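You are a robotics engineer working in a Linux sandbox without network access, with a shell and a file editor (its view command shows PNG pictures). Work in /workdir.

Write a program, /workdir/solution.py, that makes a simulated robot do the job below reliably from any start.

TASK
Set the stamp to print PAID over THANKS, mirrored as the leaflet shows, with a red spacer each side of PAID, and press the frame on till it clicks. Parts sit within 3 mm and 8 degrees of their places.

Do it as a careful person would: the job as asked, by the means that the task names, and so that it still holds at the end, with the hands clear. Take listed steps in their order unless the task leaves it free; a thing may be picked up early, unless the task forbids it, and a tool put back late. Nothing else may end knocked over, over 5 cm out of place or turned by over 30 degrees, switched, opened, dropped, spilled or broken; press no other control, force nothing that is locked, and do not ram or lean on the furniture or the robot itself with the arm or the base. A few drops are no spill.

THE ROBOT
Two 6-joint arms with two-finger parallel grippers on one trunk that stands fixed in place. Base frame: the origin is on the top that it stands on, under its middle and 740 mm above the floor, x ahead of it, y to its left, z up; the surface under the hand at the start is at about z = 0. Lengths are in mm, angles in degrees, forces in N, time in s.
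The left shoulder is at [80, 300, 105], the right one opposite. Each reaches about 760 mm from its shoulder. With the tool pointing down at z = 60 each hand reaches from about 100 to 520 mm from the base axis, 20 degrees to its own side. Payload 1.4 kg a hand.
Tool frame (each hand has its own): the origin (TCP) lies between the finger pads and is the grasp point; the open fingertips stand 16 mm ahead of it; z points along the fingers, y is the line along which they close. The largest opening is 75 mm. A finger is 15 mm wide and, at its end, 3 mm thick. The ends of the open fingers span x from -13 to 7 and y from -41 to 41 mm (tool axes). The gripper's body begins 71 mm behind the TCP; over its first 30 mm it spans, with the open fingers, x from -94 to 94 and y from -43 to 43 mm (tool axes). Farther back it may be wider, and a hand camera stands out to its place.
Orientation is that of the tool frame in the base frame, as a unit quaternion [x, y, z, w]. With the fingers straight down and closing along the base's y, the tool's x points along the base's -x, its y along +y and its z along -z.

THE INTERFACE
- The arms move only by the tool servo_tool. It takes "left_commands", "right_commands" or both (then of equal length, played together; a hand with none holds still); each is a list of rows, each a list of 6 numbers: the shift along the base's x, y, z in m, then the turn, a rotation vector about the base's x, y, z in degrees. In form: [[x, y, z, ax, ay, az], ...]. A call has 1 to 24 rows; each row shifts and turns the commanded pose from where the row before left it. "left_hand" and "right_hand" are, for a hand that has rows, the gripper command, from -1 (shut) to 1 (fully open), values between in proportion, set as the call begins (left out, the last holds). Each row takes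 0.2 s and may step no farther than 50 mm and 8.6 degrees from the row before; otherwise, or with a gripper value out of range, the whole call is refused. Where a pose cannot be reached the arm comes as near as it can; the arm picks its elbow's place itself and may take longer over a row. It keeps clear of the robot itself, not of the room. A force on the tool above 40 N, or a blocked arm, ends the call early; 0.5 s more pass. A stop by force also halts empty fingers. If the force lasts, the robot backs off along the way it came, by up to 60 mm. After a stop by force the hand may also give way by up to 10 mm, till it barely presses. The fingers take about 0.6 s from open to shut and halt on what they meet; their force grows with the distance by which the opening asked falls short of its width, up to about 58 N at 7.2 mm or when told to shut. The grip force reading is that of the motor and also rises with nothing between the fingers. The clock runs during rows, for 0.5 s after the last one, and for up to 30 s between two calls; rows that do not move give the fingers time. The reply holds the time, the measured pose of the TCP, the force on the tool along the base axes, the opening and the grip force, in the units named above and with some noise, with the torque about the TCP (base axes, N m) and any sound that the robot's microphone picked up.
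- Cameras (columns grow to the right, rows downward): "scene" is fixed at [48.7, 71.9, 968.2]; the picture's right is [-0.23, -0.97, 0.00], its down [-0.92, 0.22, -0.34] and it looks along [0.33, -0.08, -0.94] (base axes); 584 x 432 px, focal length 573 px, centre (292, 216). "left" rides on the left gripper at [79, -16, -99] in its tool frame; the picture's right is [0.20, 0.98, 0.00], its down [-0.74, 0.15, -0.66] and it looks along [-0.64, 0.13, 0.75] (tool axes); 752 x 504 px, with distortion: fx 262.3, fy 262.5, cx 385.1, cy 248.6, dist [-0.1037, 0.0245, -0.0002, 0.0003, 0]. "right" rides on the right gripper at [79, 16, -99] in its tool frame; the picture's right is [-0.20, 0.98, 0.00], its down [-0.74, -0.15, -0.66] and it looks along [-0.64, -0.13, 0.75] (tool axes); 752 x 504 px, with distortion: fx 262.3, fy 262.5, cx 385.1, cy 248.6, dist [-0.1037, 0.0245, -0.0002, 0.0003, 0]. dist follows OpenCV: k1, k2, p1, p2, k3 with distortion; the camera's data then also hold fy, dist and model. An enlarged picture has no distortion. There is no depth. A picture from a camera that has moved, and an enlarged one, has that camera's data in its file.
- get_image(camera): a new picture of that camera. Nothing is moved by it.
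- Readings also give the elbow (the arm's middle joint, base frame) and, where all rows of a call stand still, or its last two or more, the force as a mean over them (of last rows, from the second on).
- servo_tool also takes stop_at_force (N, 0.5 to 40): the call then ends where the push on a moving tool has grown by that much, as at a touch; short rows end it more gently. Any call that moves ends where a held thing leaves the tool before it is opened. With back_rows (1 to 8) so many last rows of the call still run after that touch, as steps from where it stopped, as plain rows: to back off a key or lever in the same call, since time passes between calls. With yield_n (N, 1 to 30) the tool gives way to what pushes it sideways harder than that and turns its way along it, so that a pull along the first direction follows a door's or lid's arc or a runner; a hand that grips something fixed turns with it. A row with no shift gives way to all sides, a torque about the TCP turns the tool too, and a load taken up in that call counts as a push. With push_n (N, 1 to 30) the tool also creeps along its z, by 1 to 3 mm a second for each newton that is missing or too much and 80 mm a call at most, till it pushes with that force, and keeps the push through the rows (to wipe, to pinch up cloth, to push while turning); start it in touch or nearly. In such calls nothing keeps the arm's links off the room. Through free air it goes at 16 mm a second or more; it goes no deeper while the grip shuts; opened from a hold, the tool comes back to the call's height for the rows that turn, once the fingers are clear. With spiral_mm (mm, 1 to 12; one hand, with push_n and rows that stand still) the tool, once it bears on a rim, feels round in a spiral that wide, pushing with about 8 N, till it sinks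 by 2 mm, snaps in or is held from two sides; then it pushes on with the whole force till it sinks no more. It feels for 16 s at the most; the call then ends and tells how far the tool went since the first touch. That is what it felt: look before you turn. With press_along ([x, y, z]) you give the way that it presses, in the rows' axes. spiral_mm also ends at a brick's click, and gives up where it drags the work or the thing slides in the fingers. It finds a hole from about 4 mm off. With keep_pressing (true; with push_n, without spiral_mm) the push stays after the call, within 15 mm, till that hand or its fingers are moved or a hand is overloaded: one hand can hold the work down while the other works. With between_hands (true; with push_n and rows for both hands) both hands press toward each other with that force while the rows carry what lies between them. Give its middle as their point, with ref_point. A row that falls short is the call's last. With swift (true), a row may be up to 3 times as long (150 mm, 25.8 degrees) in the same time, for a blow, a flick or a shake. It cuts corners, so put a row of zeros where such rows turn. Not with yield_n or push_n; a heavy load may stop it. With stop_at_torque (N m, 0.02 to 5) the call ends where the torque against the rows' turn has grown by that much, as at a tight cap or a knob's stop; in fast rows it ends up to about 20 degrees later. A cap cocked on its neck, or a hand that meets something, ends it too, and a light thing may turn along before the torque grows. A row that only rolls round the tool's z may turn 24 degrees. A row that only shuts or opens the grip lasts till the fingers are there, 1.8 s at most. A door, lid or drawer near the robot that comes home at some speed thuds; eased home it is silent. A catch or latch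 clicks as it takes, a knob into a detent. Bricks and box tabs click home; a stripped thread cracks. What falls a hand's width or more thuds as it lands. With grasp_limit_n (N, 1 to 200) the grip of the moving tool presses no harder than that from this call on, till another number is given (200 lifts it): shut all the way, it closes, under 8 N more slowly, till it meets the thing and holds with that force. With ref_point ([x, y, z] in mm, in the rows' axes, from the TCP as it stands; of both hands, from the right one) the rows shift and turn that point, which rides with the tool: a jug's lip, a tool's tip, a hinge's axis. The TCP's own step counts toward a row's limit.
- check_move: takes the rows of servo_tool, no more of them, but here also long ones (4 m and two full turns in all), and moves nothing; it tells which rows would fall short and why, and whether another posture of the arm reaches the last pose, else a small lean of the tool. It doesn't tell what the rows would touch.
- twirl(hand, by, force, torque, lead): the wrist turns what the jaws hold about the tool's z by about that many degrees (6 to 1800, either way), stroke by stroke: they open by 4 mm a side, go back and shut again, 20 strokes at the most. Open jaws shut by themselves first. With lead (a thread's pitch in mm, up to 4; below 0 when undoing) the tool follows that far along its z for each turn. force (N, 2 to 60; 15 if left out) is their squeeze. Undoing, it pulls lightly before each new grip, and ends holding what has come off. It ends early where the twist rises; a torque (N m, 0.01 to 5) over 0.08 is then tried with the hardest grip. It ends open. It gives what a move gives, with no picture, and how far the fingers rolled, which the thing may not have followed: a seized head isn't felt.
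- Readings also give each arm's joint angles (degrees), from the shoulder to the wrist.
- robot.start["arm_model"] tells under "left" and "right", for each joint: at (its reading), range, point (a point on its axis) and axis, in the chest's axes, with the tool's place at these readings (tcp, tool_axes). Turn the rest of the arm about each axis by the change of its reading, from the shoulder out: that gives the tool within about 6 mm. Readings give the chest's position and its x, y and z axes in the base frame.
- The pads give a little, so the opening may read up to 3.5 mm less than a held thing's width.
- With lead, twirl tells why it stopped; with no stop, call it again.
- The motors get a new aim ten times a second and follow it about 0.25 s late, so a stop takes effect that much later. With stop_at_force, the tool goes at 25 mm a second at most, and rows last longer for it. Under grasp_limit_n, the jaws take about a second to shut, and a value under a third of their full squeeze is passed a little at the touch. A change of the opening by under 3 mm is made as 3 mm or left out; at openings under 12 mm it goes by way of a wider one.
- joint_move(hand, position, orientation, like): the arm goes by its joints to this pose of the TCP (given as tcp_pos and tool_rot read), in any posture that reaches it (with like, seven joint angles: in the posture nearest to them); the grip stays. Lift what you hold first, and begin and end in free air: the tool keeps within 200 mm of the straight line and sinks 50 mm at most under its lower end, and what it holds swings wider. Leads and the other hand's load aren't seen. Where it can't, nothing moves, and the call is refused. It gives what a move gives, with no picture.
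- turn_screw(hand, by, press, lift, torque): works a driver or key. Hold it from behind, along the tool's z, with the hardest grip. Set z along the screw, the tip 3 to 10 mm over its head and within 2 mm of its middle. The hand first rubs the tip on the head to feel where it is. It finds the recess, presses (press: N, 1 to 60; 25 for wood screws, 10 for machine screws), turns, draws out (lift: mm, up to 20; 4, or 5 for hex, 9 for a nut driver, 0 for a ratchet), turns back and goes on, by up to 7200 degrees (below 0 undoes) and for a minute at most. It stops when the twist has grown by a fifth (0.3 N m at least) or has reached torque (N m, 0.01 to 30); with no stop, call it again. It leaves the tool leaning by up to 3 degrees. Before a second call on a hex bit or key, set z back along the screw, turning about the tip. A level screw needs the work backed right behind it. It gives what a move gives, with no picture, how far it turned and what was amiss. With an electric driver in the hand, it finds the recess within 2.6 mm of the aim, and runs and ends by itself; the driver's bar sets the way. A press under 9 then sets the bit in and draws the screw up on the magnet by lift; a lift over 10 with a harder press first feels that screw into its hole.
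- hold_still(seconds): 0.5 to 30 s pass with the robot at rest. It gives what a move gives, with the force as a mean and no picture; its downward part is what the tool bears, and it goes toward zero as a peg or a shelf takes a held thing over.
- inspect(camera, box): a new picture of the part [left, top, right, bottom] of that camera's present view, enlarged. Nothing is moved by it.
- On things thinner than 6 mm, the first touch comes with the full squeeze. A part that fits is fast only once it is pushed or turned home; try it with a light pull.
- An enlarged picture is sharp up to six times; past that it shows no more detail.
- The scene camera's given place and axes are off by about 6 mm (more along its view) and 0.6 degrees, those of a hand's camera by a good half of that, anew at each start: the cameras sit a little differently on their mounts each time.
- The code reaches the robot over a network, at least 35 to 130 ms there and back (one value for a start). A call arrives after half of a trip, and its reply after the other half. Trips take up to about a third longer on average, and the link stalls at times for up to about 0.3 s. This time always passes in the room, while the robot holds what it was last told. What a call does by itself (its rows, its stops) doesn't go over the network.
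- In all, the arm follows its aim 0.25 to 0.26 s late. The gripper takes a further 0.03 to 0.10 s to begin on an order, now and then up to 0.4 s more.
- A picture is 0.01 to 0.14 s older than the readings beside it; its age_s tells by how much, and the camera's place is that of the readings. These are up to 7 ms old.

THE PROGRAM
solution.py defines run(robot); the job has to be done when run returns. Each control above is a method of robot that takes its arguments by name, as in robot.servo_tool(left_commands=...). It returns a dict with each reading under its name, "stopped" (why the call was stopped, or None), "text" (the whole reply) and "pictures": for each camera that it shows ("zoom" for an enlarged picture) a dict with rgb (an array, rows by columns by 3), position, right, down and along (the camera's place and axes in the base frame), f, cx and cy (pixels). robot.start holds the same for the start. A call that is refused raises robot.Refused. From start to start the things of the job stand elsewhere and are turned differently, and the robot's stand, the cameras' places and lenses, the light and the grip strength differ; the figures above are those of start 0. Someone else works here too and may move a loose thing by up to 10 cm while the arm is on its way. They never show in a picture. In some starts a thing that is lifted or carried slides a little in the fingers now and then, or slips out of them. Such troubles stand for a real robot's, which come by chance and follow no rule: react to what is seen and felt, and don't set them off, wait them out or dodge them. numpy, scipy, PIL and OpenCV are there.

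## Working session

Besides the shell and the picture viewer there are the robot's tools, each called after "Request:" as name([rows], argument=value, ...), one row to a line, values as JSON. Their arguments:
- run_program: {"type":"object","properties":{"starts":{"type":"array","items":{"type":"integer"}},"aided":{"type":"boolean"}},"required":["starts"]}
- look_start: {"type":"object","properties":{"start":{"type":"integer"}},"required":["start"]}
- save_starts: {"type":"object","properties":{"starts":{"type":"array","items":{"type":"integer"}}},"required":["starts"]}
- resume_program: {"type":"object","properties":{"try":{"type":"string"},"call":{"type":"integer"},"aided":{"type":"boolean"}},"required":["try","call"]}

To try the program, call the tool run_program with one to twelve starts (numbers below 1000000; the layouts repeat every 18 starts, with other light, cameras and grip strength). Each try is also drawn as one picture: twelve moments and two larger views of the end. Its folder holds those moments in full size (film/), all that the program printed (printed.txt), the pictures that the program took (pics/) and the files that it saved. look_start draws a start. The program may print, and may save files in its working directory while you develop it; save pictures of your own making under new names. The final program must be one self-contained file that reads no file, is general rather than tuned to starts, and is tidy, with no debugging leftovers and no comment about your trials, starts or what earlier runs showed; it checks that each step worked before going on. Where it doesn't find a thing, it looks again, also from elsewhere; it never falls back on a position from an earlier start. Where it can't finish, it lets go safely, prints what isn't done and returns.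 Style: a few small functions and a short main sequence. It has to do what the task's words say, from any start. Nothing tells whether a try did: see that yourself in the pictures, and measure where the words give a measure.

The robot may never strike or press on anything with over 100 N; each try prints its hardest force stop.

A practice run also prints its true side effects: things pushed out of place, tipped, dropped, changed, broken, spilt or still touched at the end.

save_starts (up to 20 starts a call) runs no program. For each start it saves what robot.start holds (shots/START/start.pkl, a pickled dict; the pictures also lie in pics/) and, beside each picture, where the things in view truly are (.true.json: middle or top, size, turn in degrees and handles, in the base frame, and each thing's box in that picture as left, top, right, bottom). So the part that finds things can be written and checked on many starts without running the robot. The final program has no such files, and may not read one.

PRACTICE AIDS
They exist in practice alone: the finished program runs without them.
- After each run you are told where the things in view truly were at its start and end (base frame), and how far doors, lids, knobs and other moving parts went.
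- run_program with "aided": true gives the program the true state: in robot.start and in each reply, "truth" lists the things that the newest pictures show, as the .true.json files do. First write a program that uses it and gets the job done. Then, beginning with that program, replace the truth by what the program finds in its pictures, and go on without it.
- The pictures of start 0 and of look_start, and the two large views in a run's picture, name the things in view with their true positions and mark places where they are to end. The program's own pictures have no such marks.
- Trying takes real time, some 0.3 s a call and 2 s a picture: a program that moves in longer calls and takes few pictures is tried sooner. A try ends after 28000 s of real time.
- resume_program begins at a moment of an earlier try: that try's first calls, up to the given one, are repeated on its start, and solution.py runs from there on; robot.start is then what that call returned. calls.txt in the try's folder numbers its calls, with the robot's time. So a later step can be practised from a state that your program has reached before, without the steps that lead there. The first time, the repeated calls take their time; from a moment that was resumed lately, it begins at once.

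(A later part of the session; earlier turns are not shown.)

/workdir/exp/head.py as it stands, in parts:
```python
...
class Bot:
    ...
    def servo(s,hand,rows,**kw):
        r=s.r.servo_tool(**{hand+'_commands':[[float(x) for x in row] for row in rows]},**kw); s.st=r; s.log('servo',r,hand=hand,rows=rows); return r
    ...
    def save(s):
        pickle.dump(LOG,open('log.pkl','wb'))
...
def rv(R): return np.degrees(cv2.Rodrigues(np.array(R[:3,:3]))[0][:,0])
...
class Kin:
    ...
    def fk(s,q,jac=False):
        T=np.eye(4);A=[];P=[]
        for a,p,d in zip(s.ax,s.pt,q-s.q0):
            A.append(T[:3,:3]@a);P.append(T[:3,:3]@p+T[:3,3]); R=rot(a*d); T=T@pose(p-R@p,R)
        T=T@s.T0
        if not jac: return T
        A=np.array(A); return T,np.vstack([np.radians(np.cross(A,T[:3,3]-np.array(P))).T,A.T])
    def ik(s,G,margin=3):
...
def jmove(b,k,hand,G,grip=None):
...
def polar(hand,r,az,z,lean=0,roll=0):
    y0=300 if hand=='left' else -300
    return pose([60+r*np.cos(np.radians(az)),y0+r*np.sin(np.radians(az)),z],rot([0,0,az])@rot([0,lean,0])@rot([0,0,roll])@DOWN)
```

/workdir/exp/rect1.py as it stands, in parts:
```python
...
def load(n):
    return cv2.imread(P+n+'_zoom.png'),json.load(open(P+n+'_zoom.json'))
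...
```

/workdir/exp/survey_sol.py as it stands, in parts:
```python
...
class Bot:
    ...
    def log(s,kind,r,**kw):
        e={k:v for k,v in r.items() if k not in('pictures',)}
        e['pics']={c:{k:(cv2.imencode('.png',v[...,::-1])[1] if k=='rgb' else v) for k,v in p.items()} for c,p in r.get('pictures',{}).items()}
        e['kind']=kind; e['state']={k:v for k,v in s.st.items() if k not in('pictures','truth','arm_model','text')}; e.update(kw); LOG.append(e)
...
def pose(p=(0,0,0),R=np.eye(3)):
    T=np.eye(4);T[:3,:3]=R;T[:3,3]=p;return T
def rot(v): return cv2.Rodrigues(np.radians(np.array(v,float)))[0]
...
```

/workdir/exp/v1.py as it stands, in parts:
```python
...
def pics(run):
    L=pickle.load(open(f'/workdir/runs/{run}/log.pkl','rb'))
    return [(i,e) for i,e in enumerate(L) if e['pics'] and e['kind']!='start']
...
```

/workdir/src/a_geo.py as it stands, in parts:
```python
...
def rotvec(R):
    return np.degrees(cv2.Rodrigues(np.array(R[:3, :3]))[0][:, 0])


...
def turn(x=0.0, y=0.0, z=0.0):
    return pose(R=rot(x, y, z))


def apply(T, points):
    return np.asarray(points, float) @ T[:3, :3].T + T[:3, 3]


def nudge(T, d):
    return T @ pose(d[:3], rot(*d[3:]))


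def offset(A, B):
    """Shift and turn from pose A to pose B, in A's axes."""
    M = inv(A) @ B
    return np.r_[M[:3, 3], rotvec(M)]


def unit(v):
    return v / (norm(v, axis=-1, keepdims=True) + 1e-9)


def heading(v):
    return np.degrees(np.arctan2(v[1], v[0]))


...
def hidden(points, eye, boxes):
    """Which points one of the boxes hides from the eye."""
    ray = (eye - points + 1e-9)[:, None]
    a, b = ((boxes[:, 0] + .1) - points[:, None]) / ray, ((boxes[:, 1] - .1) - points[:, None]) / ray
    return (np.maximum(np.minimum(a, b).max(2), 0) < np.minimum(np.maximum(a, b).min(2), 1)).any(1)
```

View /workdir/pics/m.png

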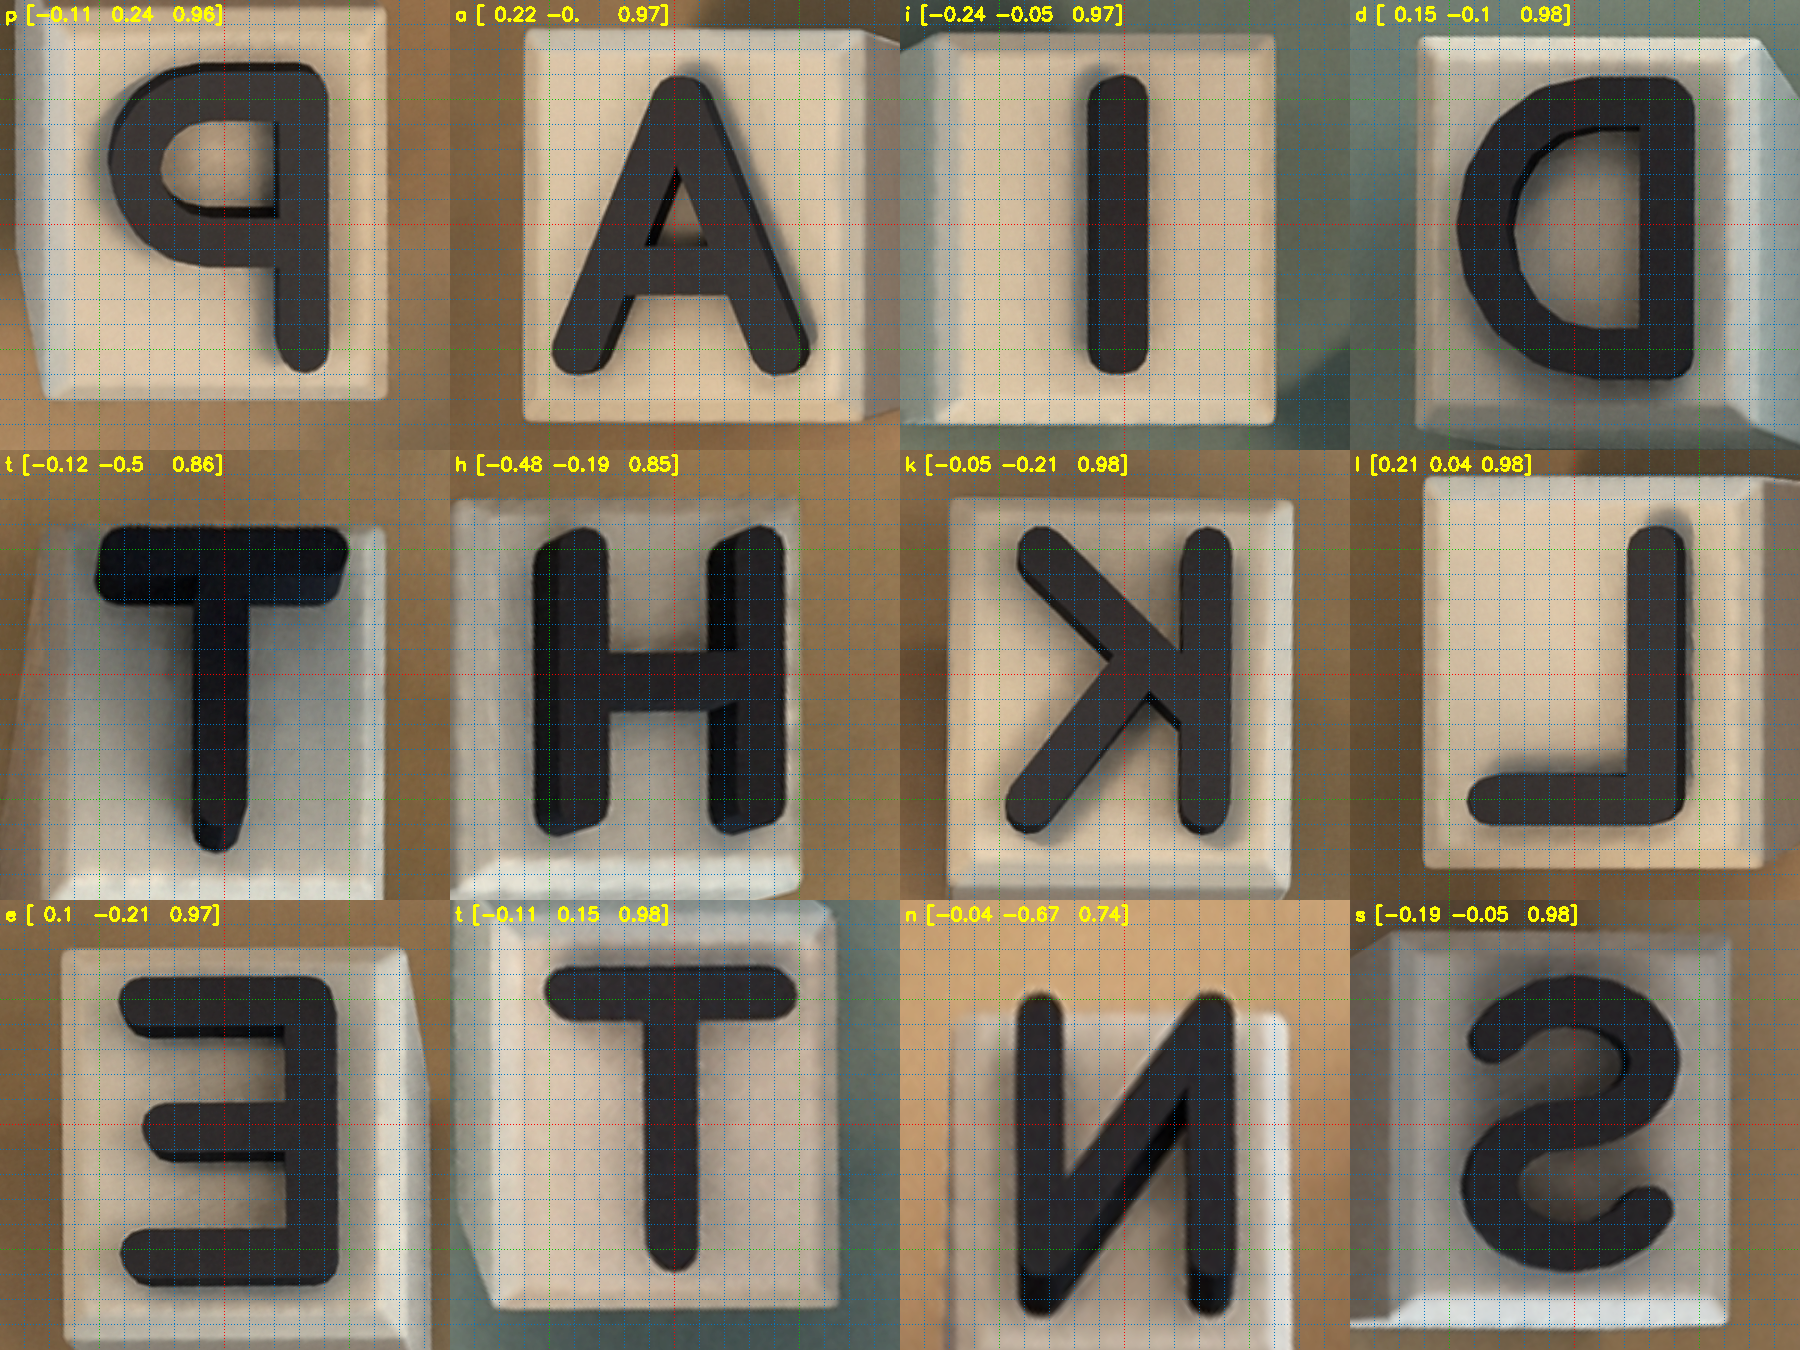

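```bash
cd /workdir; python3 - <<'E'
import pickle,numpy as np
for s in range(0,18,1):
    st=pickle.load(open(f'shots/{s}/start.pkl','rb'))
    print(s,st['chest position'],np.round(st['pictures']['scene']['position']),st['left_tcp_pos'],st['right_tcp_pos'])
print(st['arm_model']['right'])
E
cat exp/head.py > solution.py; cat >> solution.py <<'E'
def chk(b,k,hand,G):
    q0=np.array(b.st[hand+'_joint angles'])[k.idx]; q1,m=k.ik(G)
    if m<0: return 'ik'
    Ts=[k.fk(q0+(q1-q0)*t) for t in np.linspace(0,1,5)]
    rows=np.array([np.r_[(B[:3,3]-A[:3,3])/1000,rv(B[:3,:3]@A[:3,:3].T)] for A,B in zip(Ts,Ts[1:])])
    return b.r.check_move(**{hand+'_commands':rows.tolist()})
def run(robot):
    b=Bot(robot); K={h:Kin(robot.start,h) for h in('left','right')}
    jmove(b,K['left'],'left',polar('left',220,0,120),)
    jmove(b,K['right'],'right',polar('right',220,0,100))
    b.servo('right',[[0]*6]*3,right_hand=-.3);b.servo('left',[[0]*6]*3,left_hand=-.3)
    for az in(-27,50):
      for lean in(0,15):
        for roll in(0,60,90,-90,110):
            out=[]
            for r in(160,140,120,100,78):
                c=chk(b,K['right'],'right',polar('right',r,az,30,lean,roll))
                out.append(c if c=='ik' else c['text'])
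            print(az,lean,roll,out)
    print(c)
    for p in((-87,45),(87,51),(85,16)):
        r=np.hypot(p[0]-60,p[1]-300);az=np.degrees(np.arctan2(p[1]-300,p[0]-60))
        for roll in(-100,-60,-30,0,30,60,100):
            c=chk(b,K['left'],'left',polar('left',r,az,30,0,roll)); print(p,roll,c if c=='ik' else c['text'])
    b.save()
E
sed -i 's/print(az,lean,roll,out)/print(az,lean,roll,out,file=open("out.txt","a"))/; s/print(p,roll,c if c==.ik. else c\[.text.\])/print(p,roll,c if c=="ik" else c["text"],file=open("out.txt","a"))/' solution.py
```

```text
0 [-0.1, 0.1, 104.9] [ 49.  72. 968.] [397.4, 296.5, 108.6] [398.3, -296.4, 116.9]
1 [0.1, -0.0, 105.1] [  56.  246. 1022.] [394.0, 296.9, 117.4] [397.6, -296.4, 124.6]
2 [-0.1, 0.0, 105.0] [-554. -901.  401.] [396.8, 296.5, 110.4] [397.3, -296.4, 118.3]
3 [0.0, 0.1, 104.8] [ 136.  147. 1004.] [398.6, 296.6, 116.1] [397.6, -296.6, 117.8]
4 [-0.1, 0.0, 105.0] [  53. -813.  312.] [398.7, 296.7, 109.6] [397.3, -296.5, 118.3]
5 [0.1, -0.1, 105.0] [-171.   60. 1368.] [387.5, 220.7, 124.4] [397.7, -296.7, 118.0]
6 [-0.0, -0.0, 105.1] [-15. 189. 995.] [396.6, 296.9, 109.4] [398.1, -296.6, 117.5]
7 [-0.1, 0.2, 104.9] [-747. -474.  646.] [396.1, 296.4, 102.7] [398.5, -296.0, 116.9]
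8 [-0.0, -0.1, 104.9] [-209.  544. 1132.] [396.6, 296.2, 111.1] [395.2, -296.5, 119.8]
9 [-0.1, 0.2, 105.0] [ -27. -195.  987.] [398.5, 296.5, 110.6] [397.6, -296.5, 117.8]
10 [0.0, -0.0, 104.9] [  7. -69. 961.] [397.7, 296.6, 109.9] [397.3, -297.1, 118.5]
11 [-0.0, -0.0, 105.0] [ 38. -87. 976.] [398.0, 296.6, 109.8] [397.6, -296.9, 118.6]
12 [0.1, -0.1, 104.8] [ -161. -1063.   467.] [398.2, 296.5, 109.9] [396.6, -296.5, 119.2]
13 [0.2, -0.0, 105.0] [-90.  -4. 624.] [398.4, 296.8, 103.1] [397.2, -296.8, 119.6]
14 [-0.1, 0.0, 105.0] [-100.  -17.  617.] [393.4, 296.9, 111.1] [397.3, -297.1, 118.9]
15 [0.0, -0.1, 105.1] [  65.  237. 1042.] [397.2, 296.3, 109.9] [397.4, -297.3, 118.3]
16 [-0.1, -0.0, 105.1] [ 56. 239. 987.] [397.1, 296.4, 110.3] [396.6, -296.7, 118.6]
17 [-0.1, 0.1, 105.1] [  96.   94. 1006.] [394.0, 296.5, 111.5] [396.4, -297.1, 119.3]
{'at': [0.35, 26.64, 0.0, 73.32, 82.31, 89.83, 0.65], 'range': [[-148.0, 173.0], [-88.0, 118.0], [0.0, 0.0], [2.0, 175.0], [-88.0, 88.0], [2.0, 178.0], [-118.0, 118.0]], 'point': [[60.0, -300.0, -40.9], [80.0, -299.9, 0.0], [80.0, -299.9, 0.0], [198.4, -299.1, 236.0], [450.1, -297.6, 252.7], [486.6, -297.4, 177.2], [445.7, -297.5, 143.5]], 'axis': [[0.0, 0.0, 1.0], [-0.0061, 1.0, 0.0], [0.0, 0.0, 0.0], [-0.0061, 1.0, 0.0], [-0.0061, 1.0, 0.0], [-0.9992, -0.0061, 0.0397], [-0.0398, 0.0027, -0.9992]], 'slides': [False, False, False, False, False, False, False], 'tcp': [396.5, -296.9, 14.4], 'tool_axes': [[-0.9992, 0.0052, 0.0398], [0.0053, 1.0, 0.0025], [-0.0398, 0.0027, -0.9992]]}
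```

Request:
run_program(starts=[5], aided=true)

```text
start 5: the program ran to its end; ended at 12 s after 125 calls; force stops 0; side effects: none; picture: runs/009_start5/film.png
truly, at the start (base frame, mm): stamp mount middle [199.0, 235.0, 18.0], turned -32.0 degrees; blank spacer middle [380.0, -137.0, 11.0], turned 153.0 degrees; letter p block middle [162.0, -77.0, 21.0], turned 118.0 degrees; letter a block middle [197.0, -197.0, 8.0], turned -8.0 degrees; letter d block middle [73.0, -58.0, 21.0], turned -21.0 degrees; blank spacer middle [209.0, 69.0, 19.0], turned -177.0 degrees; letter t block middle [87.0, 51.0, 21.0], turned 56.0 degrees; letter h block middle [309.0, -164.0, 21.0], turned 159.0 degrees; letter a block middle [168.0, 68.0, 21.0], turned -175.0 degrees; letter n block middle [266.0, 98.0, 8.0], turned 0.0 degrees; letter k block middle [340.0, -95.0, 21.0], turned 35.0 degrees; letter s block middle [85.0, 16.0, 21.0], turned -13.0 degrees; type frame middle [327.0, -14.0, 13.0], turned 92.0 degrees; stamp leaflet middle [482.0, 212.0, 133.0], turned -90.0 degrees; letter l block middle [215.0, -78.0, 21.0], turned 176.0 degrees; type board middle [220.0, -50.0, 4.0], turned -90.0 degrees
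truly, at the end (base frame, mm): stamp mount middle [199.0, 235.0, 18.0], turned -32.0 degrees; blank spacer middle [380.0, -137.0, 11.0], turned 153.0 degrees; letter p block middle [162.0, -77.0, 21.0], turned 118.0 degrees; letter a block middle [197.0, -197.0, 8.0], turned -8.0 degrees; letter d block middle [73.0, -58.0, 21.0], turned -21.0 degrees; blank spacer middle [209.0, 69.0, 19.0], turned -177.0 degrees; letter t block middle [87.0, 51.0, 21.0], turned 56.0 degrees; letter h block middle [309.0, -164.0, 21.0], turned 159.0 degrees; letter a block middle [168.0, 68.0, 21.0], turned -175.0 degrees; letter n block middle [266.0, 98.0, 8.0], turned 0.0 degrees; letter k block middle [340.0, -95.0, 21.0], turned 35.0 degrees; letter s block middle [85.0, 16.0, 21.0], turned -13.0 degrees; type frame middle [327.0, -14.0, 13.0], turned 92.0 degrees; stamp leaflet middle [482.0, 212.0, 133.0], turned -90.0 degrees; letter l block middle [215.0, -78.0, 21.0], turned 176.0 degrees; type board middle [220.0, -50.0, 4.0], turned -90.0 degrees
t by 30.0 mm and 27.0 degrees; no clear posture reaches the last pose from here)", 'right hand would fall short': "row 4 (row 4: the arm would meet the robot's body; short by 30.0 mm and 27.0 degrees; no clear posture reaches the last pose from here)", 'truth': [{'name': 'stamp mount', 'centre': [199.0, 235.0, 18.0], 'size': [108.0, 58.0, 35.0], 'yaw': -32.0, 'tilt': 0, 'foot_top_z': [0.0, 35.0]}, {'name': 'blank spacer', 'centre': [380.0, -137.0, 11.0], 'size': [14.0, 16.0, 21.0], 'yaw': 153.0, 'tilt': 0, 'foot_top_z': [0.0, 21.0]}, {'name': 'letter p block', 'centre': [162.0, -77.0, 21.0], 'size': [14.0, 16.0, 26.0], 'yaw': 118.0, 'tilt': 0, 'foot_top_z': [8.0, 34.0]}, {'name': 'letter a block', 'centre': [197.0, -197.0, 8.0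], 'size': [14.0, 16.0, 26.0], 'yaw': -8.0, 'tilt': 90, 'foot_top_z': [0.0, 16.0]}, {'name': 'letter d block', 'centre': [73.0, -58.0, 21.0], 'size': [14.0, 16.0, 26.0], 'yaw': -21.0, 'tilt': 0, 'foot_top_z': [8.0, 34.0]}, {'name': 'blank spacer', 'centre': [209.0, 69.0, 19.0], 'size': [14.0, 16.0, 21.0], 'yaw': -177.0, 'tilt': 0, 'foot_top_z': [8.0, 29.0]}, {'name': 'letter t block', 'centre': [87.0, 51.0, 21.0], 'size': [14.0, 16.0, 26.0], 'yaw': 56.0, 'tilt': 0, 'foot_top_z': [8.0, 34.0]}, {'name': 'letter h block', 'centre': [309.0, -164.0, 21.0], 'size': [14.0, 16.0, 26.0], 'yaw': 159.0, 'tilt': 0, 'foot_top_z': [8.0, 34.0]}, {'name': 'letter a block', 'centre': [168.0, 68.0, 21.0], 'size': [14.0, 16.0, 26.0], 'yaw': -175.0, 'tilt': 0, 'foot_top_z': [8.0, 34.0]}, {'name': 'letter n block', 'centre': [266.0, 98.0, 8.0], 'size': [14.0, 16.0, 26.0], 'yaw': 0.0, 'tilt': 90, 'foot_top_z': [0.0, 16.0]}, {'name': 'letter k block', 'centre': [340.0, -95.0, 21.0], 'size': [14.0, 16.0, 26.0], 'yaw': 35.0, 'tilt': 0, 'foot_top_z': [8.0, 34.0]}, {'name': 'letter s block', 'centre': [85.0, 16.0, 21.0], 'size': [14.0, 16.0, 26.0], 'yaw': -13.0, 'tilt': 0, 'foot_top_z': [8.0, 34.0]}, {'name': 'type frame', 'centre': [327.0, -14.0, 13.0], 'size': [108.0, 58.0, 9.0], 'yaw': 92.0, 'tilt': 0, 'foot_top_z': [8.0, 17.0]}, {'name': 'stamp leaflet', 'centre': [482.0, 212.0, 133.0], 'size': [420.0, 193.0, 265.0], 'yaw': -90.0, 'tilt': 0, 'foot_top_z': [0.0, 265.0]}, {'name': 'letter l block', 'centre': [215.0, -78.0, 21.0], 'size': [14.0, 16.0, 26.0], 'yaw': 176.0, 'tilt': 0, 'foot_top_z': [8.0, 34.0]}, {'name': 'type board', 'centre': [220.0, -50.0, 4.0], 'size': [250.0, 300.0, 8.0], 'yaw': -90.0, 'tilt': 0, 'foot_top_z': [0.0, 8.0]}], 'pictures': {}}
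```

```bash
cd /workdir; cat > exp/short.py <<'E'
import re,sys
for l in open(sys.argv[1]):
    l=re.sub(r"(left|right) hand would fall short: ","",l)
    l=re.sub(r"\\n.*?(['\"])",r"\1",l)
    l=re.sub(r"row \d \(row \d: ","(",l); l=l.replace("no clear posture reaches the last pose from here","nc").replace("the arm would meet the robot's body","body").replace(" degrees","").replace("short by ","")
    print(l.strip()[:420])
E
head -c 900 runs/009_start5/out.txt; echo; echo ----; python3 exp/short.py runs/009_start5/out.txt | sed 's/rows\? [0-9, ]*//g' | cut -c1-260
```

```text
-27 0 0 ['every row is in reach', "right hand would fall short: row 4 (row 4: the arm would meet the robot's body; short by 25.0 mm and 5.0 degrees; no clear posture reaches the last pose from here; it does with the tool turned by [-5.0, 14.0, 0.0] degrees about the base axes)", "right hand would fall short: row 3, 4 (row 3: the arm would meet the robot's body; short by 8.0 mm and 1.0 degrees; no clear posture reaches the last pose from here; it does with the tool turned by [-27.0, 14.0, 0.0] degrees about the base axes)", "right hand would fall short: row 3, 4 (row 3: the arm would meet the robot's body; short by 20.0 mm and 3.0 degrees; no clear posture reaches the last pose from here; it does with the tool turned by [-9.0, 29.0, 0.0] degrees about the base axes)", "right hand would fall short: row 3, 4 (row 3: the arm would meet the robot's body; short by 32.0 mm and 5.0 degrees; no c
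----
-27 0 0 ['every is in reach', "(body; 25.0 mm and 5.0; nc; it does with the tool turned by [-5.0, 14.0, 0.0] about the base axes)", "(: body; 8.0 mm and 1.0; nc; it does with the tool turned by [-27.0, 14.0, 0.0] about the base axes)", "(: body; 20.0 mm and 3.
-27 0 60 ['every is in reach', 'every is in reach', 'every is in reach', "(body; 5.0 mm and 1.0; nc; it does with the tool turned by [-8.0, 13.0, 0.0] about the base axes)", "(: body; 30.0 mm and 6.0; nc; it does with the tool turned by [6.0, 29.0, 0.0] about 
-27 0 90 ['every is in reach', 'every is in reach', 'every is in reach', "(body; 11.0 mm and 5.0; nc; it does with the tool turned by [-5.0, 14.0, 0.0] about the base axes)", "(body; 43.0 mm and 16.0; nc; it does with the tool turned by [-9.0, 29.0, 0.0] about
-27 0 -90 ['every is in reach', 'every is in reach', 'every is in reach', "(body; 17.0 mm and 13.0; nc; it does with the tool turned by [7.0, 13.0, 0.0] about the base axes)", "(body; 39.0 mm and 31.0; nc; it does with the tool turned by [14.0, 27.0, 0.0] abou
-27 0 110 ['every is in reach', 'every is in reach', 'every is in reach', "(body; 17.0 mm and 10.0; nc; it does with the tool turned by [-9.0, 12.0, 0.0] about the base axes)", "(: body; 6.0 mm and 3.0; nc; it does with the tool turned by [4.0, 30.0, 0.0] abou
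-27 15 0 ['every is in reach', 'every is in reach', "(body; 13.0 mm and 3.0; nc; it does with the tool turned by [-13.0, 7.0, 4.0] about the base axes)", "(body; 35.0 mm and 7.0; nc; it does with the tool turned by [-4.0, 14.0, 3.0] about the base axes)", "(: 
-27 15 60 ['every is in reach', 'every is in reach', 'every is in reach', 'every is in reach', "(body; 11.0 mm and 3.0; nc; it does with the tool turned by [-8.0, 12.0, 3.0] about the base axes)"]
-27 15 90 ['every is in reach', 'every is in reach', 'every is in reach', 'every is in reach', "(body; 20.0 mm and 8.0; nc; it does with the tool turned by [-4.0, 14.0, 3.0] about the base axes)"]
-27 15 -90 ['every is in reach', 'every is in reach', 'every is in reach', 'every is in reach', "(body; 20.0 mm and 15.0; nc; it does with the tool turned by [7.0, 13.0, 0.0] about the base axes)"]
-27 15 110 ['every is in reach', 'every is in reach', 'every is in reach', 'every is in reach', "(body; 21.0 mm and 11.0; nc; it does with the tool turned by [2.0, 15.0, 1.0] about the base axes)"]
50 0 0 ['every is in reach', "(body; 36.0 mm and 10.0; nc; it does with the tool turned by [-15.0, -1.0, 0.0] about the base axes)", "(: body; 13.0 mm and 4.0; nc; it does with the tool turned by [-19.0, -23.0, 0.0] about the base axes)", "(: body; 28.0 mm and
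50 0 60 ['every is in reach', 'every is in reach', 'every is in reach', "(body; 8.0 mm and 5.0; nc; it does with the tool turned by [-27.0, 13.0, 0.0] about the base axes)", "(: body; 31.0 mm and 18.0; nc)"]
50 0 90 ['every is in reach', 'every is in reach', "(body; 3.0 mm and 3.0; nc; it does with the tool turned by [-11.0, 10.0, 0.0] about the base axes)", "(body; 17.0 mm and 15.0; nc)", "(body; 40.0 mm and 35.0; nc)"]
50 0 -90 ['every is in reach', 'every is in reach', 'every is in reach', "(body; 21.0 mm and 5.0; nc; it does with the tool turned by [-11.0, 10.0, 0.0] about the base axes)", "(body; 48.0 mm and 10.0; nc)"]
50 0 110 ['every is in reach', 'every is in reach', "(body; 11.0 mm and 10.0; nc; it does with the tool turned by [-6.0, 14.0, 0.0] about the base axes)", "(body; 22.0 mm and 21.0; nc)", "(: body; 4.0 mm and 4.0; nc)"]
50 15 0 ['every is in reach', 'every is in reach', "(body; 18.0 mm and 6.0; nc; it does with the tool turned by [-9.0, -11.0, 4.0] about the base axes)", "(body; 43.0 mm and 13.0; nc; it does with the tool turned by [-15.0, -1.0, 3.0] about the base axes)", "(
50 15 60 ['every is in reach', 'every is in reach', 'every is in reach', 'every is in reach', "(body; 19.0 mm and 12.0; nc)"]
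50 15 90 ['every is in reach', 'every is in reach', 'every is in reach', "(body; 12.0 mm and 10.0; nc)", "(body; 27.0 mm and 23.0; nc)"]
50 15 -90 ['every is in reach', 'every is in reach', 'every is in reach', 'every is in reach', "(body; 23.0 mm and 6.0; nc)"]
50 15 110 ['every is in reach', 'every is in reach', 'every is in reach', "(body; 16.0 mm and 15.0; nc; it does with the tool turned by [-13.0, 27.0, -3.0] about the base axes)", "(body; 30.0 mm and 27.0; nc)"]
(-87, 45) -100 (: body; 31.0 mm and 12.0; nc; it does with the tool turned by [-15.0, -1.0, 0.0] about the base axes)
(-87, 45) -60 (: body; 35.0 mm and 12.0; another posture of the arm reaches the last pose)
(-87, 45) -30 (: body; 17.0 mm and 4.0; nc; it does with the tool turned by [7.0, -13.0, 0.0] about the base axes)
(-87, 45) 0 (: body; 9.0 mm and 2.0; nc; it does with the tool turned by [-8.0, -13.0, 0.0] about the base axes)
(-87, 45) 30 (: body; 7.0 mm and 1.0; nc; it does with the tool turned by [-15.0, 0.0, 0.0] about the base axes)
(-87, 45) 60 (: body; 9.0 mm and 1.0; nc; it does with the tool turned by [-8.0, -29.0, 0.0] about the base axes)
(-87, 45) 100 (: body; 13.0 mm and 0.0; nc; it does with the tool turned by [-10.0, -28.0, 0.0] about the base axes)
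(87, 51) -100 (body; 32.0 mm and 15.0; nc; it does with the tool turned by [-15.0, 1.0, 0.0] about the base axes)
(87, 51) -60 (body; 32.0 mm and 12.0; nc; it does with the tool turned by [-9.0, 12.0, 0.0] about the base axes)
(87, 51) -30 (body; 13.0 mm and 4.0; nc; it does with the tool turned by [6.0, 14.0, 0.0] about the base axes)
(87, 51) 0 every is in reach
(87, 51) 30 every is in reach
(87, 51) 60 every is in reach
(87, 51) 100 (body; 6.0 mm and 0.0; nc; it does with the tool turned by [-14.0, -4.0, 0.0] about the base axes)
(85, 16) -100 (body; 41.0 mm and 17.0; nc; it does with the tool turned by [-19.0, 23.0, 0.0] about the base axes)
(85, 16) -60 (body; 41.0 mm and 13.0; nc; it does with the tool turned by [-17.0, 25.0, 0.0] about the base axes)
(85, 16) -30 (body; 5.0 mm and 1.0; nc; it does with the tool turned by [6.0, 14.0, 0.0] about the base axes)
(85, 16) 0 every is in reach
(85, 16) 30 every is in reach
(85, 16) 60 every is in reach
(85, 16) 100 (body; 10.0 mm and 0.0; nc; it does with the tool turned by [-13.0, 8.0, 0.0] about the base axes)
```

```bash
cd /workdir; cat > src/b_shapes.py <<'E'

# ---------------------------------------------------------------- the parts

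SPACER, UNREAD, MOUNT, FRAME = "spacer", "unread block", "mount", "frame"
BEND = [(np.sin(a), np.cos(a)) for a in np.radians(np.arange(0, 181, 30))]
S_HALF = [(0, 0), (1.5, .35), (2.8, 1.2), (3.35, 2.5), (2.9, 3.8), (1.6, 4.7), (0, 5), (-1.8, 4.6), (-3.1, 3.4)]
GLYPHS = {  # middle lines of the 2 mm strokes, mirrored, as seen on an upright block
    "P": [[(3.2, -5), (3.2, 5)] + [(-.5 - 3 * s, 2.15 + 2.85 * c) for s, c in BEND] + [(3.2, -.7)]],
    "A": [[(-4, -5), (0, 5), (4, -5)], [(-2.7, -1.8), (2.7, -1.8)]],
    "I": [[(0, -5), (0, 5)]],
    "D": [[(3.6, -5), (3.6, 5)] + [(.8 - 4.45 * s, 5 * c) for s, c in BEND] + [(3.6, -5)]],
    "T": [[(-4, 5), (4, 5)], [(0, -5), (0, 5)]],
    "H": [[(-3.5, -5), (-3.5, 5)], [(3.5, -5), (3.5, 5)], [(-3.5, 0), (3.5, 0)]],
    "N": [[(-3.4, 5), (-3.4, -5), (3.4, 5), (3.4, -5)]],
    "K": [[(3.2, -5), (3.2, 5)], [(-3.3, 5), (3.2, -1.2)], [(-3.8, -5), (.9, .9)]],
    "S": [S_HALF, [(-x, -y) for x, y in S_HALF]],
    "L": [[(3.1, 5), (3.1, -5), (-3.3, -5)]],
    "E": [[(-3.2, 5), (3.4, 5), (3.4, -5), (-3.2, -5)], [(-2.3, 0), (3.4, 0)]],
}
X, Y, Z = np.eye(3)


def strokes(letter):
    return np.array([pair for line in GLYPHS.get(letter, []) for pair in zip(line, line[1:])], float)


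def stroke_distance(points, letter):
    a, b = strokes(letter).transpose(1, 0, 2)
    d = points[..., None, :2] - a
    t = np.clip((d * (b - a)).sum(-1) / ((b - a) ** 2).sum(-1), 0, 1)
    return norm(d - t[..., None] * (b - a), axis=-1).min(-1)


def along(a, b, step):
    """The middles of equal parts of a line, and one part as a vector."""
    n = max(1, round(norm(b - a) / step))
    return [(a + (b - a) * (i + .5) / n, (b - a) / n) for i in range(n)]


def box_edges(corners, step, bevel):
    """Edge samples of a box with bevelled ends: place, run, two lines, three face normals."""
    axes = np.eye(3)
    for i, j, k in ((0, 1, 2), (1, 2, 0), (2, 0, 1)):
        for a, b in ((0, 0), (0, 1), (1, 0), (1, 1)):
            base = axes[j] * corners[a, j] + axes[k] * corners[b, k]
            one, other, cut = axes[j] * (2 * a - 1), axes[k] * (2 * b - 1), bevel * (i < 2)
            for p, run in along(base + axes[i] * (corners[0, i] + 1), base + axes[i] * (corners[1, i] - 1), step):
                yield p, run, p - cut * other, p - cut * one, one, one + other, other


def glyph_edges(letter, step):
    """Edge samples, as in box_edges, of the raised letter."""
    for a, b in strokes(letter):
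        for p, run in along(np.r_[a, 14], np.r_[b, 14], step):
            for side in (np.cross(unit(run), Z), np.cross(Z, unit(run))):
                if stroke_distance(p + 1.6 * side, letter) > 1.4:
                    yield p + side - Z, run, p + side, p + side - 2 * Z, Z, side, 0 * Z


class Shape:
    """The edges of a part made of boxes."""

    def __init__(self, boxes, step, bevel=1.0, letter=None):
        self.boxes = np.array(boxes)
        self.rows = np.array([e for b in boxes for e in box_edges(b, step, bevel)] + list(glyph_edges(letter, step)))
        self.radius = norm(self.boxes, axis=2).max()

    def edges(self, eye):
        """What the eye sees: places, runs, the two lines of each edge and how plain each line is."""
        rows = self.rows[~hidden(self.rows[:, 0], eye, self.boxes)]
        front = (((eye - rows[:, :1]) * rows[:, 4:]).sum(2) > 0).astype(int)
        weight = np.array([0, 1, .35])[front[:, :2] + front[:, 1:]]
        seen = weight.any(1)
        return rows[seen, 0], rows[seen, 1], rows[seen, 2:4], weight[seen]


def lattice(length, rail, bar, z):
    """The two end bars, two rails and middle bar that both the mount and the frame have."""
    return [box((-length, length), (-bar, bar), z)] + [
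        b for s in (-1, 1) for b in (box((s * length, s * 54), (-29, 29), z),
                                     box((-length, length), (s * rail, s * 29), z))]


SHAPES = {name: Shape([box((-7, 7), (-8, 8), (-12, 12))], 1.6, letter=name) for name in [*GLYPHS, UNREAD]}
SHAPES[SPACER] = Shape([box((-7, 7), (-8, 8), (-10.5, 10.5))], 1.6)
SHAPES[MOUNT] = Shape(lattice(43.1, 23.95, 7.15, (-9, 0)) + [box((-54, 54), (-29, 29), (-35, -9))], 4, .85)
SHAPES[FRAME] = Shape(lattice(43.1, 23.95, 7.15, (-4.5, 4.5)), 4, .85)
GRID = np.stack(np.meshgrid(np.arange(-9, 9.1, .5), np.arange(-9, 9.1, .5), [13]), -1)[:, :, 0]
TEMPLATES = {name: np.clip(1.7 - stroke_distance(GRID[5:-5, 6:-6], name), 0, 1).astype("f4") for name in GLYPHS}

E
cat > src/c_vision.py <<'E'

# ---------------------------------------------------------------- seeing


class View:
    """A hand camera's picture, with the camera's place."""

    def __init__(self, picture, shift=(0, 0, 0)):
        axes = np.array([picture["right"], picture["down"], picture["along"]]).T
        self.T = pose(np.add(picture["position"], shift), rot(*rotvec(axes)))
        self.eye, self.to_camera = self.T[:3, 3], inv(self.T)
        self.f = np.array([picture["f"], picture.get("fy", picture["f"])])
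        self.centre = np.array([picture["cx"], picture["cy"]]) - .5
        self.k1, self.k2 = picture.get("dist", (0, 0))[:2]
        self.size = np.array(picture["rgb"].shape[1::-1])
        r, g, b = cv2.split(np.log(cv2.GaussianBlur(picture["rgb"].astype("f4"), (0, 0), .8) + 12))
        self.image = cv2.merge([g, 3 * ((r + b) / 2 - g), r - b])  # brightness, lack of green, warmth
        self.screens = []  # (pose, boxes) of what stands in the way

    def pixels(self, points):
        q = apply(self.to_camera, points)
        x = q[..., :2] / np.maximum(q[..., 2:], 1)
        r = np.minimum((x * x).sum(-1, keepdims=True), 5)
        return self.centre + self.f * x * (1 + self.k1 * r + self.k2 * r * r)

    def scale(self, point):
        """Pixels a millimetre at this point."""
        return norm(self.pixels(point + self.T[:3, 0]) - self.pixels(point))

    def sample(self, uv, image=None):
        image = self.image if image is None else image
        values = cv2.remap(image, uv.reshape(len(uv), -1, 2).astype("f4"), None, cv2.INTER_LINEAR,
                           borderMode=cv2.BORDER_REPLICATE)
        return values.reshape(uv.shape[:-1] + image.shape[2:])

    def shows(self, points):
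        uv = self.pixels(points)
        seen = ((uv > 3) & (uv < self.size - 4)).all(-1)
        for T, boxes in self.screens:
            seen &= ~hidden(apply(inv(T), points), apply(inv(T), self.eye), boxes)
        return seen


def edge_peaks(view, lines, weight, run, normal, spread):
    """Offsets along the normals at which the picture has an edge, with their strengths."""
    steps, half = np.linspace(-3 * spread - 1, 3 * spread + 1, 33), max(1, spread / 3)
    across = (steps[:, None] + [-half, half])[:, :, None, None] * normal[:, None, None, None, None]
    lengthwise = np.linspace(-.5, .5, 7)[:, None] * run[:, None, None, None, None]
    colour = view.sample(view.pixels(lines)[:, :, None, None, None] + across + lengthwise).mean(4)
    contrast = np.sqrt(norm(colour[:, :, :, 1] - colour[:, :, :, 0], axis=3) + .02) - .2
    g = np.maximum((contrast * weight[..., None]).sum(1), 0)
    left, mid, right = g[:, :-2], g[:, 1:-1], g[:, 2:]
    between = np.clip((right - left) / (2 * (2 * mid - left - right) + 1e-9), -.5, .5) * (steps[1] - steps[0])
    return steps[1:-1] + between, (mid / (g.max(1, keepdims=True) + .05)) ** 2 * ((mid > left) & (mid >= right))


def fit(view, shape, T, spreads=(.6, .4, .25, .15), slack=(10, 10, 10, 4, 4, 4)):
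    """Pull a pose onto the picture's edges. Gives the pose and the share of edges that were found."""
    start, prior, share = T, np.diag(1 / np.square(slack)), 0
    for spread in spreads:
        spread = max(spread * view.scale(T[:3, 3]), .6)
        points, runs, lines, weight = shape.edges(apply(inv(T), view.eye))
        seen = view.shows(apply(T, points))
        if seen.mean() < .25:
            return T, 0
        points, runs, lines, weight = points[seen], runs[seen], lines[seen], weight[seen]
        uv = view.pixels(apply(T, points))
        run = view.pixels(apply(T, points + runs)) - uv
        normal = unit(run[:, ::-1] * [-1, 1])
        J = np.stack([((view.pixels(apply(nudge(T, e / 100), points)) - uv) * normal).sum(1) * 100
                      for e in np.eye(6)], 1)
        places, strength = edge_peaks(view, apply(T, lines), weight, run, normal, spread)
        worth = weight.max(1) * norm(run, axis=1) / norm(run, axis=1).mean()
        step = np.zeros(6)
        for _ in range(5):
            w = strength * np.exp(-.5 * ((places - (J @ step)[:, None]) / spread) ** 2)
            aim, found = (w * places).sum(1) / (w.sum(1) + 1e-9), w.sum(1) / (w.sum(1) + .15)
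            k = found * worth / (2 * spread ** 2)
            step = np.linalg.solve(J.T @ (J * k[:, None]) + prior, J.T @ (k * aim) + prior @ offset(T, start))
        T, share = nudge(T, step), np.average(found, weights=worth) / .85
    return T, share


def search(view, shape, poses, reach, cell):
    """Slide each pose across the picture to where its edges agree best. The best come first."""
    centre = poses[0][:3, 3]
    pitch, mid = view.scale(centre) * cell, view.pixels(centre)
    r = int(reach / cell)
    n = int(1.4 * shape.radius / cell) + r
    ticks = np.arange(-n, n + 1) * pitch
    crop = view.sample(mid + np.stack(np.meshgrid(ticks, ticks), -1), cv2.GaussianBlur(view.image, (0, 0), pitch / 2))
    gx, gy = cv2.Sobel(crop, -1, 1, 0) / 4, cv2.Sobel(crop, -1, 0, 1) / 4
    layers = []
    for a in np.arange(12) * np.pi / 12:
        c, s = float(np.cos(a)), float(np.sin(a))
        edge = np.maximum(norm(gx * c + gy * s, axis=2) - norm(gy * c - gx * s, axis=2), 0)
        layers.append(cv2.GaussianBlur(edge / (edge + .1), (0, 0), .8))
    windows = np.lib.stride_tricks.sliding_window_view(np.array(layers), (2 * r + 1, 2 * r + 1), (1, 2))
    results = []
    for T in poses:
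        _, runs, lines, weight = shape.edges(apply(inv(T), view.eye))
        points = lines[np.arange(len(lines)), weight.argmax(1)]
        uv = view.pixels(apply(T, points))
        run = view.pixels(apply(T, points + runs)) - uv
        layer = np.rint(np.arctan2(run[:, 0], -run[:, 1]) * 12 / np.pi).astype(int) % 12
        u, v = np.clip(np.rint((uv - mid) / pitch).astype(int) + n - r, 0, 2 * (n - r)).T
        worth = (weight.max(1) * norm(run, axis=1)).astype("f4")
        scores = np.tensordot(worth / worth.sum(), windows[layer, v, u], 1)
        row, column = np.unravel_index(scores.argmax(), scores.shape)
        results.append((scores.max(), pose(view.T[:3, :2] @ [column - r, row - r] * cell) @ T))
    return [T for _, T in sorted(results, key=lambda result: -result[0])]


def darkness(view, T, points):
    return -view.sample(view.pixels(apply(T, points)))[..., 0]


def read_letter(view, T):
    """The letter on the block's +z end: agreement, name and the pose in which it is upright."""
    results = []
    for quarter in range(4):
        turned = T @ turn(z=90 * quarter)
        face = darkness(view, turned, GRID)
        for name, template in TEMPLATES.items():
            _, score, _, (u, v) = cv2.minMaxLoc(cv2.matchTemplate(face, template, cv2.TM_CCOEFF_NORMED))
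            results.append((score * min(1, face.std() / .15), name, turned @ pose(((u - 6) / 2, (v - 5) / 2, 0))))
    return max(results, key=lambda result: result[0])


def ink(view, T):
    """How much darker than the block the letter's place at its +z end is, and the side that faces the camera."""
    eye = apply(inv(T), view.eye)
    axis = int(abs(eye[1]) > abs(eye[0]))
    side = GRID[8:-8:2, 2:-2:2] * [1, 1, 0] + [0, 0, (7 + axis) * np.sign(eye[axis])]
    side = darkness(view, T, side[..., [2, 1, 0]] if axis == 0 else side[..., [1, 2, 0]])
    end = darkness(view, T, GRID[10:-10, 10:-10])
    return np.percentile(end, 85) - np.median(side), np.percentile(side, 90) - np.median(side)


def name_block(view, T):
    """Work out what a box-shaped fit is. Gives a score, the name and the pose."""
    if (view.eye - T[:3, 3]) @ T[:3, 2] < 0:
        T = T @ turn(x=180)
    agreement, name, upright = read_letter(view, T)
    if agreement > .62 and unit(view.eye - T[:3, 3]) @ T[:3, 2] > .3:
        T, share = fit(view, SHAPES[name], upright)
        return share + read_letter(view, T)[0] - .8, name, T
    T, share = fit(view, SHAPES[UNREAD], T, (.25, .15))
    end, side = ink(view, T)
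    inked = end > .6
    return share - .05 - .3 * (side > .3) - .3 * (inked and T[2, 2] > .5), UNREAD, T if inked else T @ turn(x=180)


def resting_poses(view, point, rests, yaws, scales=(1, .94, 1.06)):
    return [pose(view.eye + (point - view.eye) * s, rot(z=yaw) @ rest) for s in scales for rest in rests for yaw in yaws]


def identify(view, point, red):
    """The block near this point: a score, its name and its pose."""
    shape, results = SHAPES[SPACER if red else UNREAD], []
    for rests in ([np.eye(3)], [rot(x=90), rot(y=90)]):
        for T in search(view, shape, resting_poses(view, point, rests, range(0, 180, 10)), 9, .7)[:4]:
            T, share = fit(view, shape, T)
            results.append((share, SPACER, T) if red else name_block(view, T))
    return max(results, key=lambda result: result[0])

E
cat > exp/dev.py <<'E'
import pickle,glob,time,sys
import numpy as np
np.set_printoptions(suppress=True,precision=2,linewidth=200)
for f in sorted(glob.glob('/workdir/src/[a-y]_*.py')): exec(compile(open(f).read(),f,'exec'))
def dec(c):
    c=dict(c)
    if c['rgb'].ndim<3: c['rgb']=np.ascontiguousarray(cv2.imdecode(c['rgb'],1)[...,::-1])
    return c
def load(run): return pickle.load(open(f'/workdir/runs/{run}/log.pkl','rb'))
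def mkview(c):
    c=dec(c); v=View(c); v.rgb=c['rgb']; return v
def draw(v,name,T,im=None,k=1,col=(0,255,0)):
    im=cv2.resize(v.rgb[...,::-1],None,fx=k,fy=k,interpolation=cv2.INTER_CUBIC) if im is None else im
    P,D,L,w=(SHAPES[name] if isinstance(name,str) else name).edges(apply(inv(T),v.eye)); P=L[np.arange(len(L)),w.argmax(1)]; P=apply(T,P); P=P[v.shows(P)]
    for p in (v.pixels(P)+.5)*k-.5: cv2.circle(im,(int(p[0]*16),int(p[1]*16)),16,col,-1,cv2.LINE_AA,4)
    return im
def sheet(ims,c,f='/workdir/pics/m.png',s=1):
    h=max(i.shape[0] for i in ims);w=max(i.shape[1] for i in ims)
    ims=[cv2.copyMakeBorder(i,0,h-i.shape[0],0,w-i.shape[1],0) for i in ims]
    while len(ims)%c: ims.append(ims[0]*0)
    cv2.imwrite(f,cv2.resize(np.vstack([np.hstack(ims[i:i+c]) for i in range(0,len(ims),c)]),None,fx=s,fy=s,interpolation=cv2.INTER_AREA))
def tname(t):
    n=t['name']; return SPACER if 'spacer' in n else n[7].upper() if n.startswith('letter') else MOUNT if 'mount' in n else FRAME if 'frame' in n else None
E
cat > exp/t8.py <<'E'
from dev import *
ims=[]
for run in('008_start2',):
  L=load(run); tr=L[0]['truth']
  for e in L:
    if 'target' not in e: continue
    t=min(tr,key=lambda t:norm(e['target']-t['centre'])); n=tname(t)
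    if n==FRAME: continue
    v=mkview(e['pics']['zoom']); t0=time.time(); s,name,T=identify(v,np.array(t['centre']),n==SPACER)
    print(n,t['tilt'],name,'%.2f %.1fs'%(s,time.time()-t0),T[:3,3]-t['centre'],T[:3,2],round(heading(T[:3,0])),t['yaw'])
    im=draw(v,name,T); u=v.pixels(T[:3,3]); ims.append(cv2.getRectSubPix(im,(310,310),(float(u[0]),float(u[1]))))
sheet(ims,10,s=.6)
E
cd exp; python3 t8.py
```

```text
spacer 0 spacer 0.97 0.2s [ 0.39  5.97 -1.16] [-0.02  0.    1.  ] 38 -141.0
spacer 0 spacer 0.98 0.2s [-0.04  3.48 -0.01] [-0.02  0.01  1.  ] 38 -141.0
spacer 0 spacer 0.98 0.2s [-2.76  3.83 -0.97] [-0.02  0.01  1.  ] 39 -141.0
P 0 P 1.10 0.5s [ 0.88  2.29 -2.65] [-0.    0.02  1.  ] 59 59.0
P 0 P 1.05 0.5s [ 1.8   1.96 -2.9 ] [-0.01  0.02  1.  ] 58 59.0
P 0 P 1.05 0.4s [-1.57  2.41 -1.96] [-0.02  0.02  1.  ] 59 59.0
A 0 A 1.12 0.4s [-0.25  4.78 -2.32] [-0.01  0.02  1.  ] -172 -171.0
A 0 A 1.04 0.4s [ 0.69  3.46 -2.5 ] [-0.01  0.02  1.  ] -172 -171.0
A 0 A 1.10 0.5s [-2.26  3.04 -1.57] [-0.02  0.02  1.  ] -172 -171.0
I 0 I 1.13 0.4s [-3.09  5.5   0.12] [-0.02 -0.01  1.  ] 44 45.0
I 0 I 1.10 0.5s [-2.35  5.45  0.03] [-0.02 -0.    1.  ] 44 45.0
I 0 I 1.13 0.4s [-3.54  2.98  0.76] [-0.02 -0.01  1.  ] 44 45.0
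D 0 D 1.09 0.5s [ 0.99  1.34 -2.02] [-0.    0.02  1.  ] -147 -146.0
D 0 D 1.09 0.5s [ 1.    1.34 -2.09] [-0.    0.02  1.  ] -147 -146.0
D 0 D 1.10 0.5s [ 1.02  1.35 -2.1 ] [-0.    0.02  1.  ] -147 -146.0
spacer 90 spacer 0.99 0.2s [ 1.25  0.63 -2.59] [-0.15  0.99 -0.03] -84 -110.0
spacer 90 spacer 0.99 0.2s [ 2.04 -0.1  -2.93] [-0.15  0.99 -0.02] -60 -110.0
spacer 90 spacer 0.98 0.2s [-1.2   0.82 -1.76] [-0.15  0.99 -0.02] -46 -110.0
T 0 T 1.10 0.5s [ 0.29  3.66 -2.98] [-0.01  0.02  1.  ] -62 -62.0
T 0 T 1.06 0.5s [ 1.28  2.52 -3.01] [-0.01  0.02  1.  ] -62 -62.0
T 0 T 1.10 0.5s [-1.43  2.31 -2.41] [-0.01  0.02  1.  ] -62 -62.0
H 0 H 1.09 0.4s [ 1.32  2.43 -3.07] [-0.01  0.02  1.  ] 167 -12.0
H 0 H 1.03 0.5s [ 1.77  1.3  -3.66] [-0.    0.03  1.  ] 166 -12.0
H 0 H 1.11 0.5s [-1.73  2.08 -1.98] [-0.01  0.02  1.  ] 167 -12.0
A 90 unread block 0.92 0.4s [-1.81  5.37  0.82] [-0.98  0.17 -0.05] -1 171.0
A 90 unread block 0.83 0.4s [ 0.52  5.58 -0.08] [-0.97  0.22 -0.14] -7 171.0
A 90 unread block 0.92 0.4s [-2.18  2.59  1.89] [ 0.99 -0.16  0.01] 49 171.0
N 90 unread block 0.71 0.4s [-0.15  3.34  0.05] [-0.14 -0.01 -0.99] 86 -93.0
N 90 unread block 0.76 0.4s [ 0.3   3.45 -0.52] [-0.19 -0.01 -0.98] 86 -93.0
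N 90 unread block 0.90 0.4s [-1.77  2.72 -0.67] [ 1.   -0.06  0.02] 86 -93.0
K 0 K 1.11 0.4s [ 1.24  3.15 -2.85] [-0.01  0.02  1.  ] -83 -83.0
K 0 K 1.07 0.4s [ 1.59  1.31 -3.  ] [-0.01  0.02  1.  ] -84 -83.0
K 0 K 1.05 0.5s [-1.62  2.25 -2.31] [-0.01  0.02  1.  ] -83 -83.0
L 0 L 1.14 0.4s [ 0.29  4.27 -2.6 ] [-0.01  0.02  1.  ] 175 176.0
L 0 L 1.06 0.5s [ 1.2   3.48 -3.29] [-0.01  0.02  1.  ] 175 176.0
L 0 L 1.09 0.4s [-2.    2.69 -1.85] [-0.01  0.02  1.  ] 175 176.0
E 0 E 1.08 0.5s [-0.63  5.   -2.72] [-0.01  0.02  1.  ] -92 -91.0
E 0 E 1.08 0.5s [ 0.37  4.5  -2.87] [-0.01  0.02  1.  ] -92 -91.0
E 0 E 1.10 0.5s [-2.5   2.37 -1.08] [-0.02  0.01  1.  ] -92 -91.0
```

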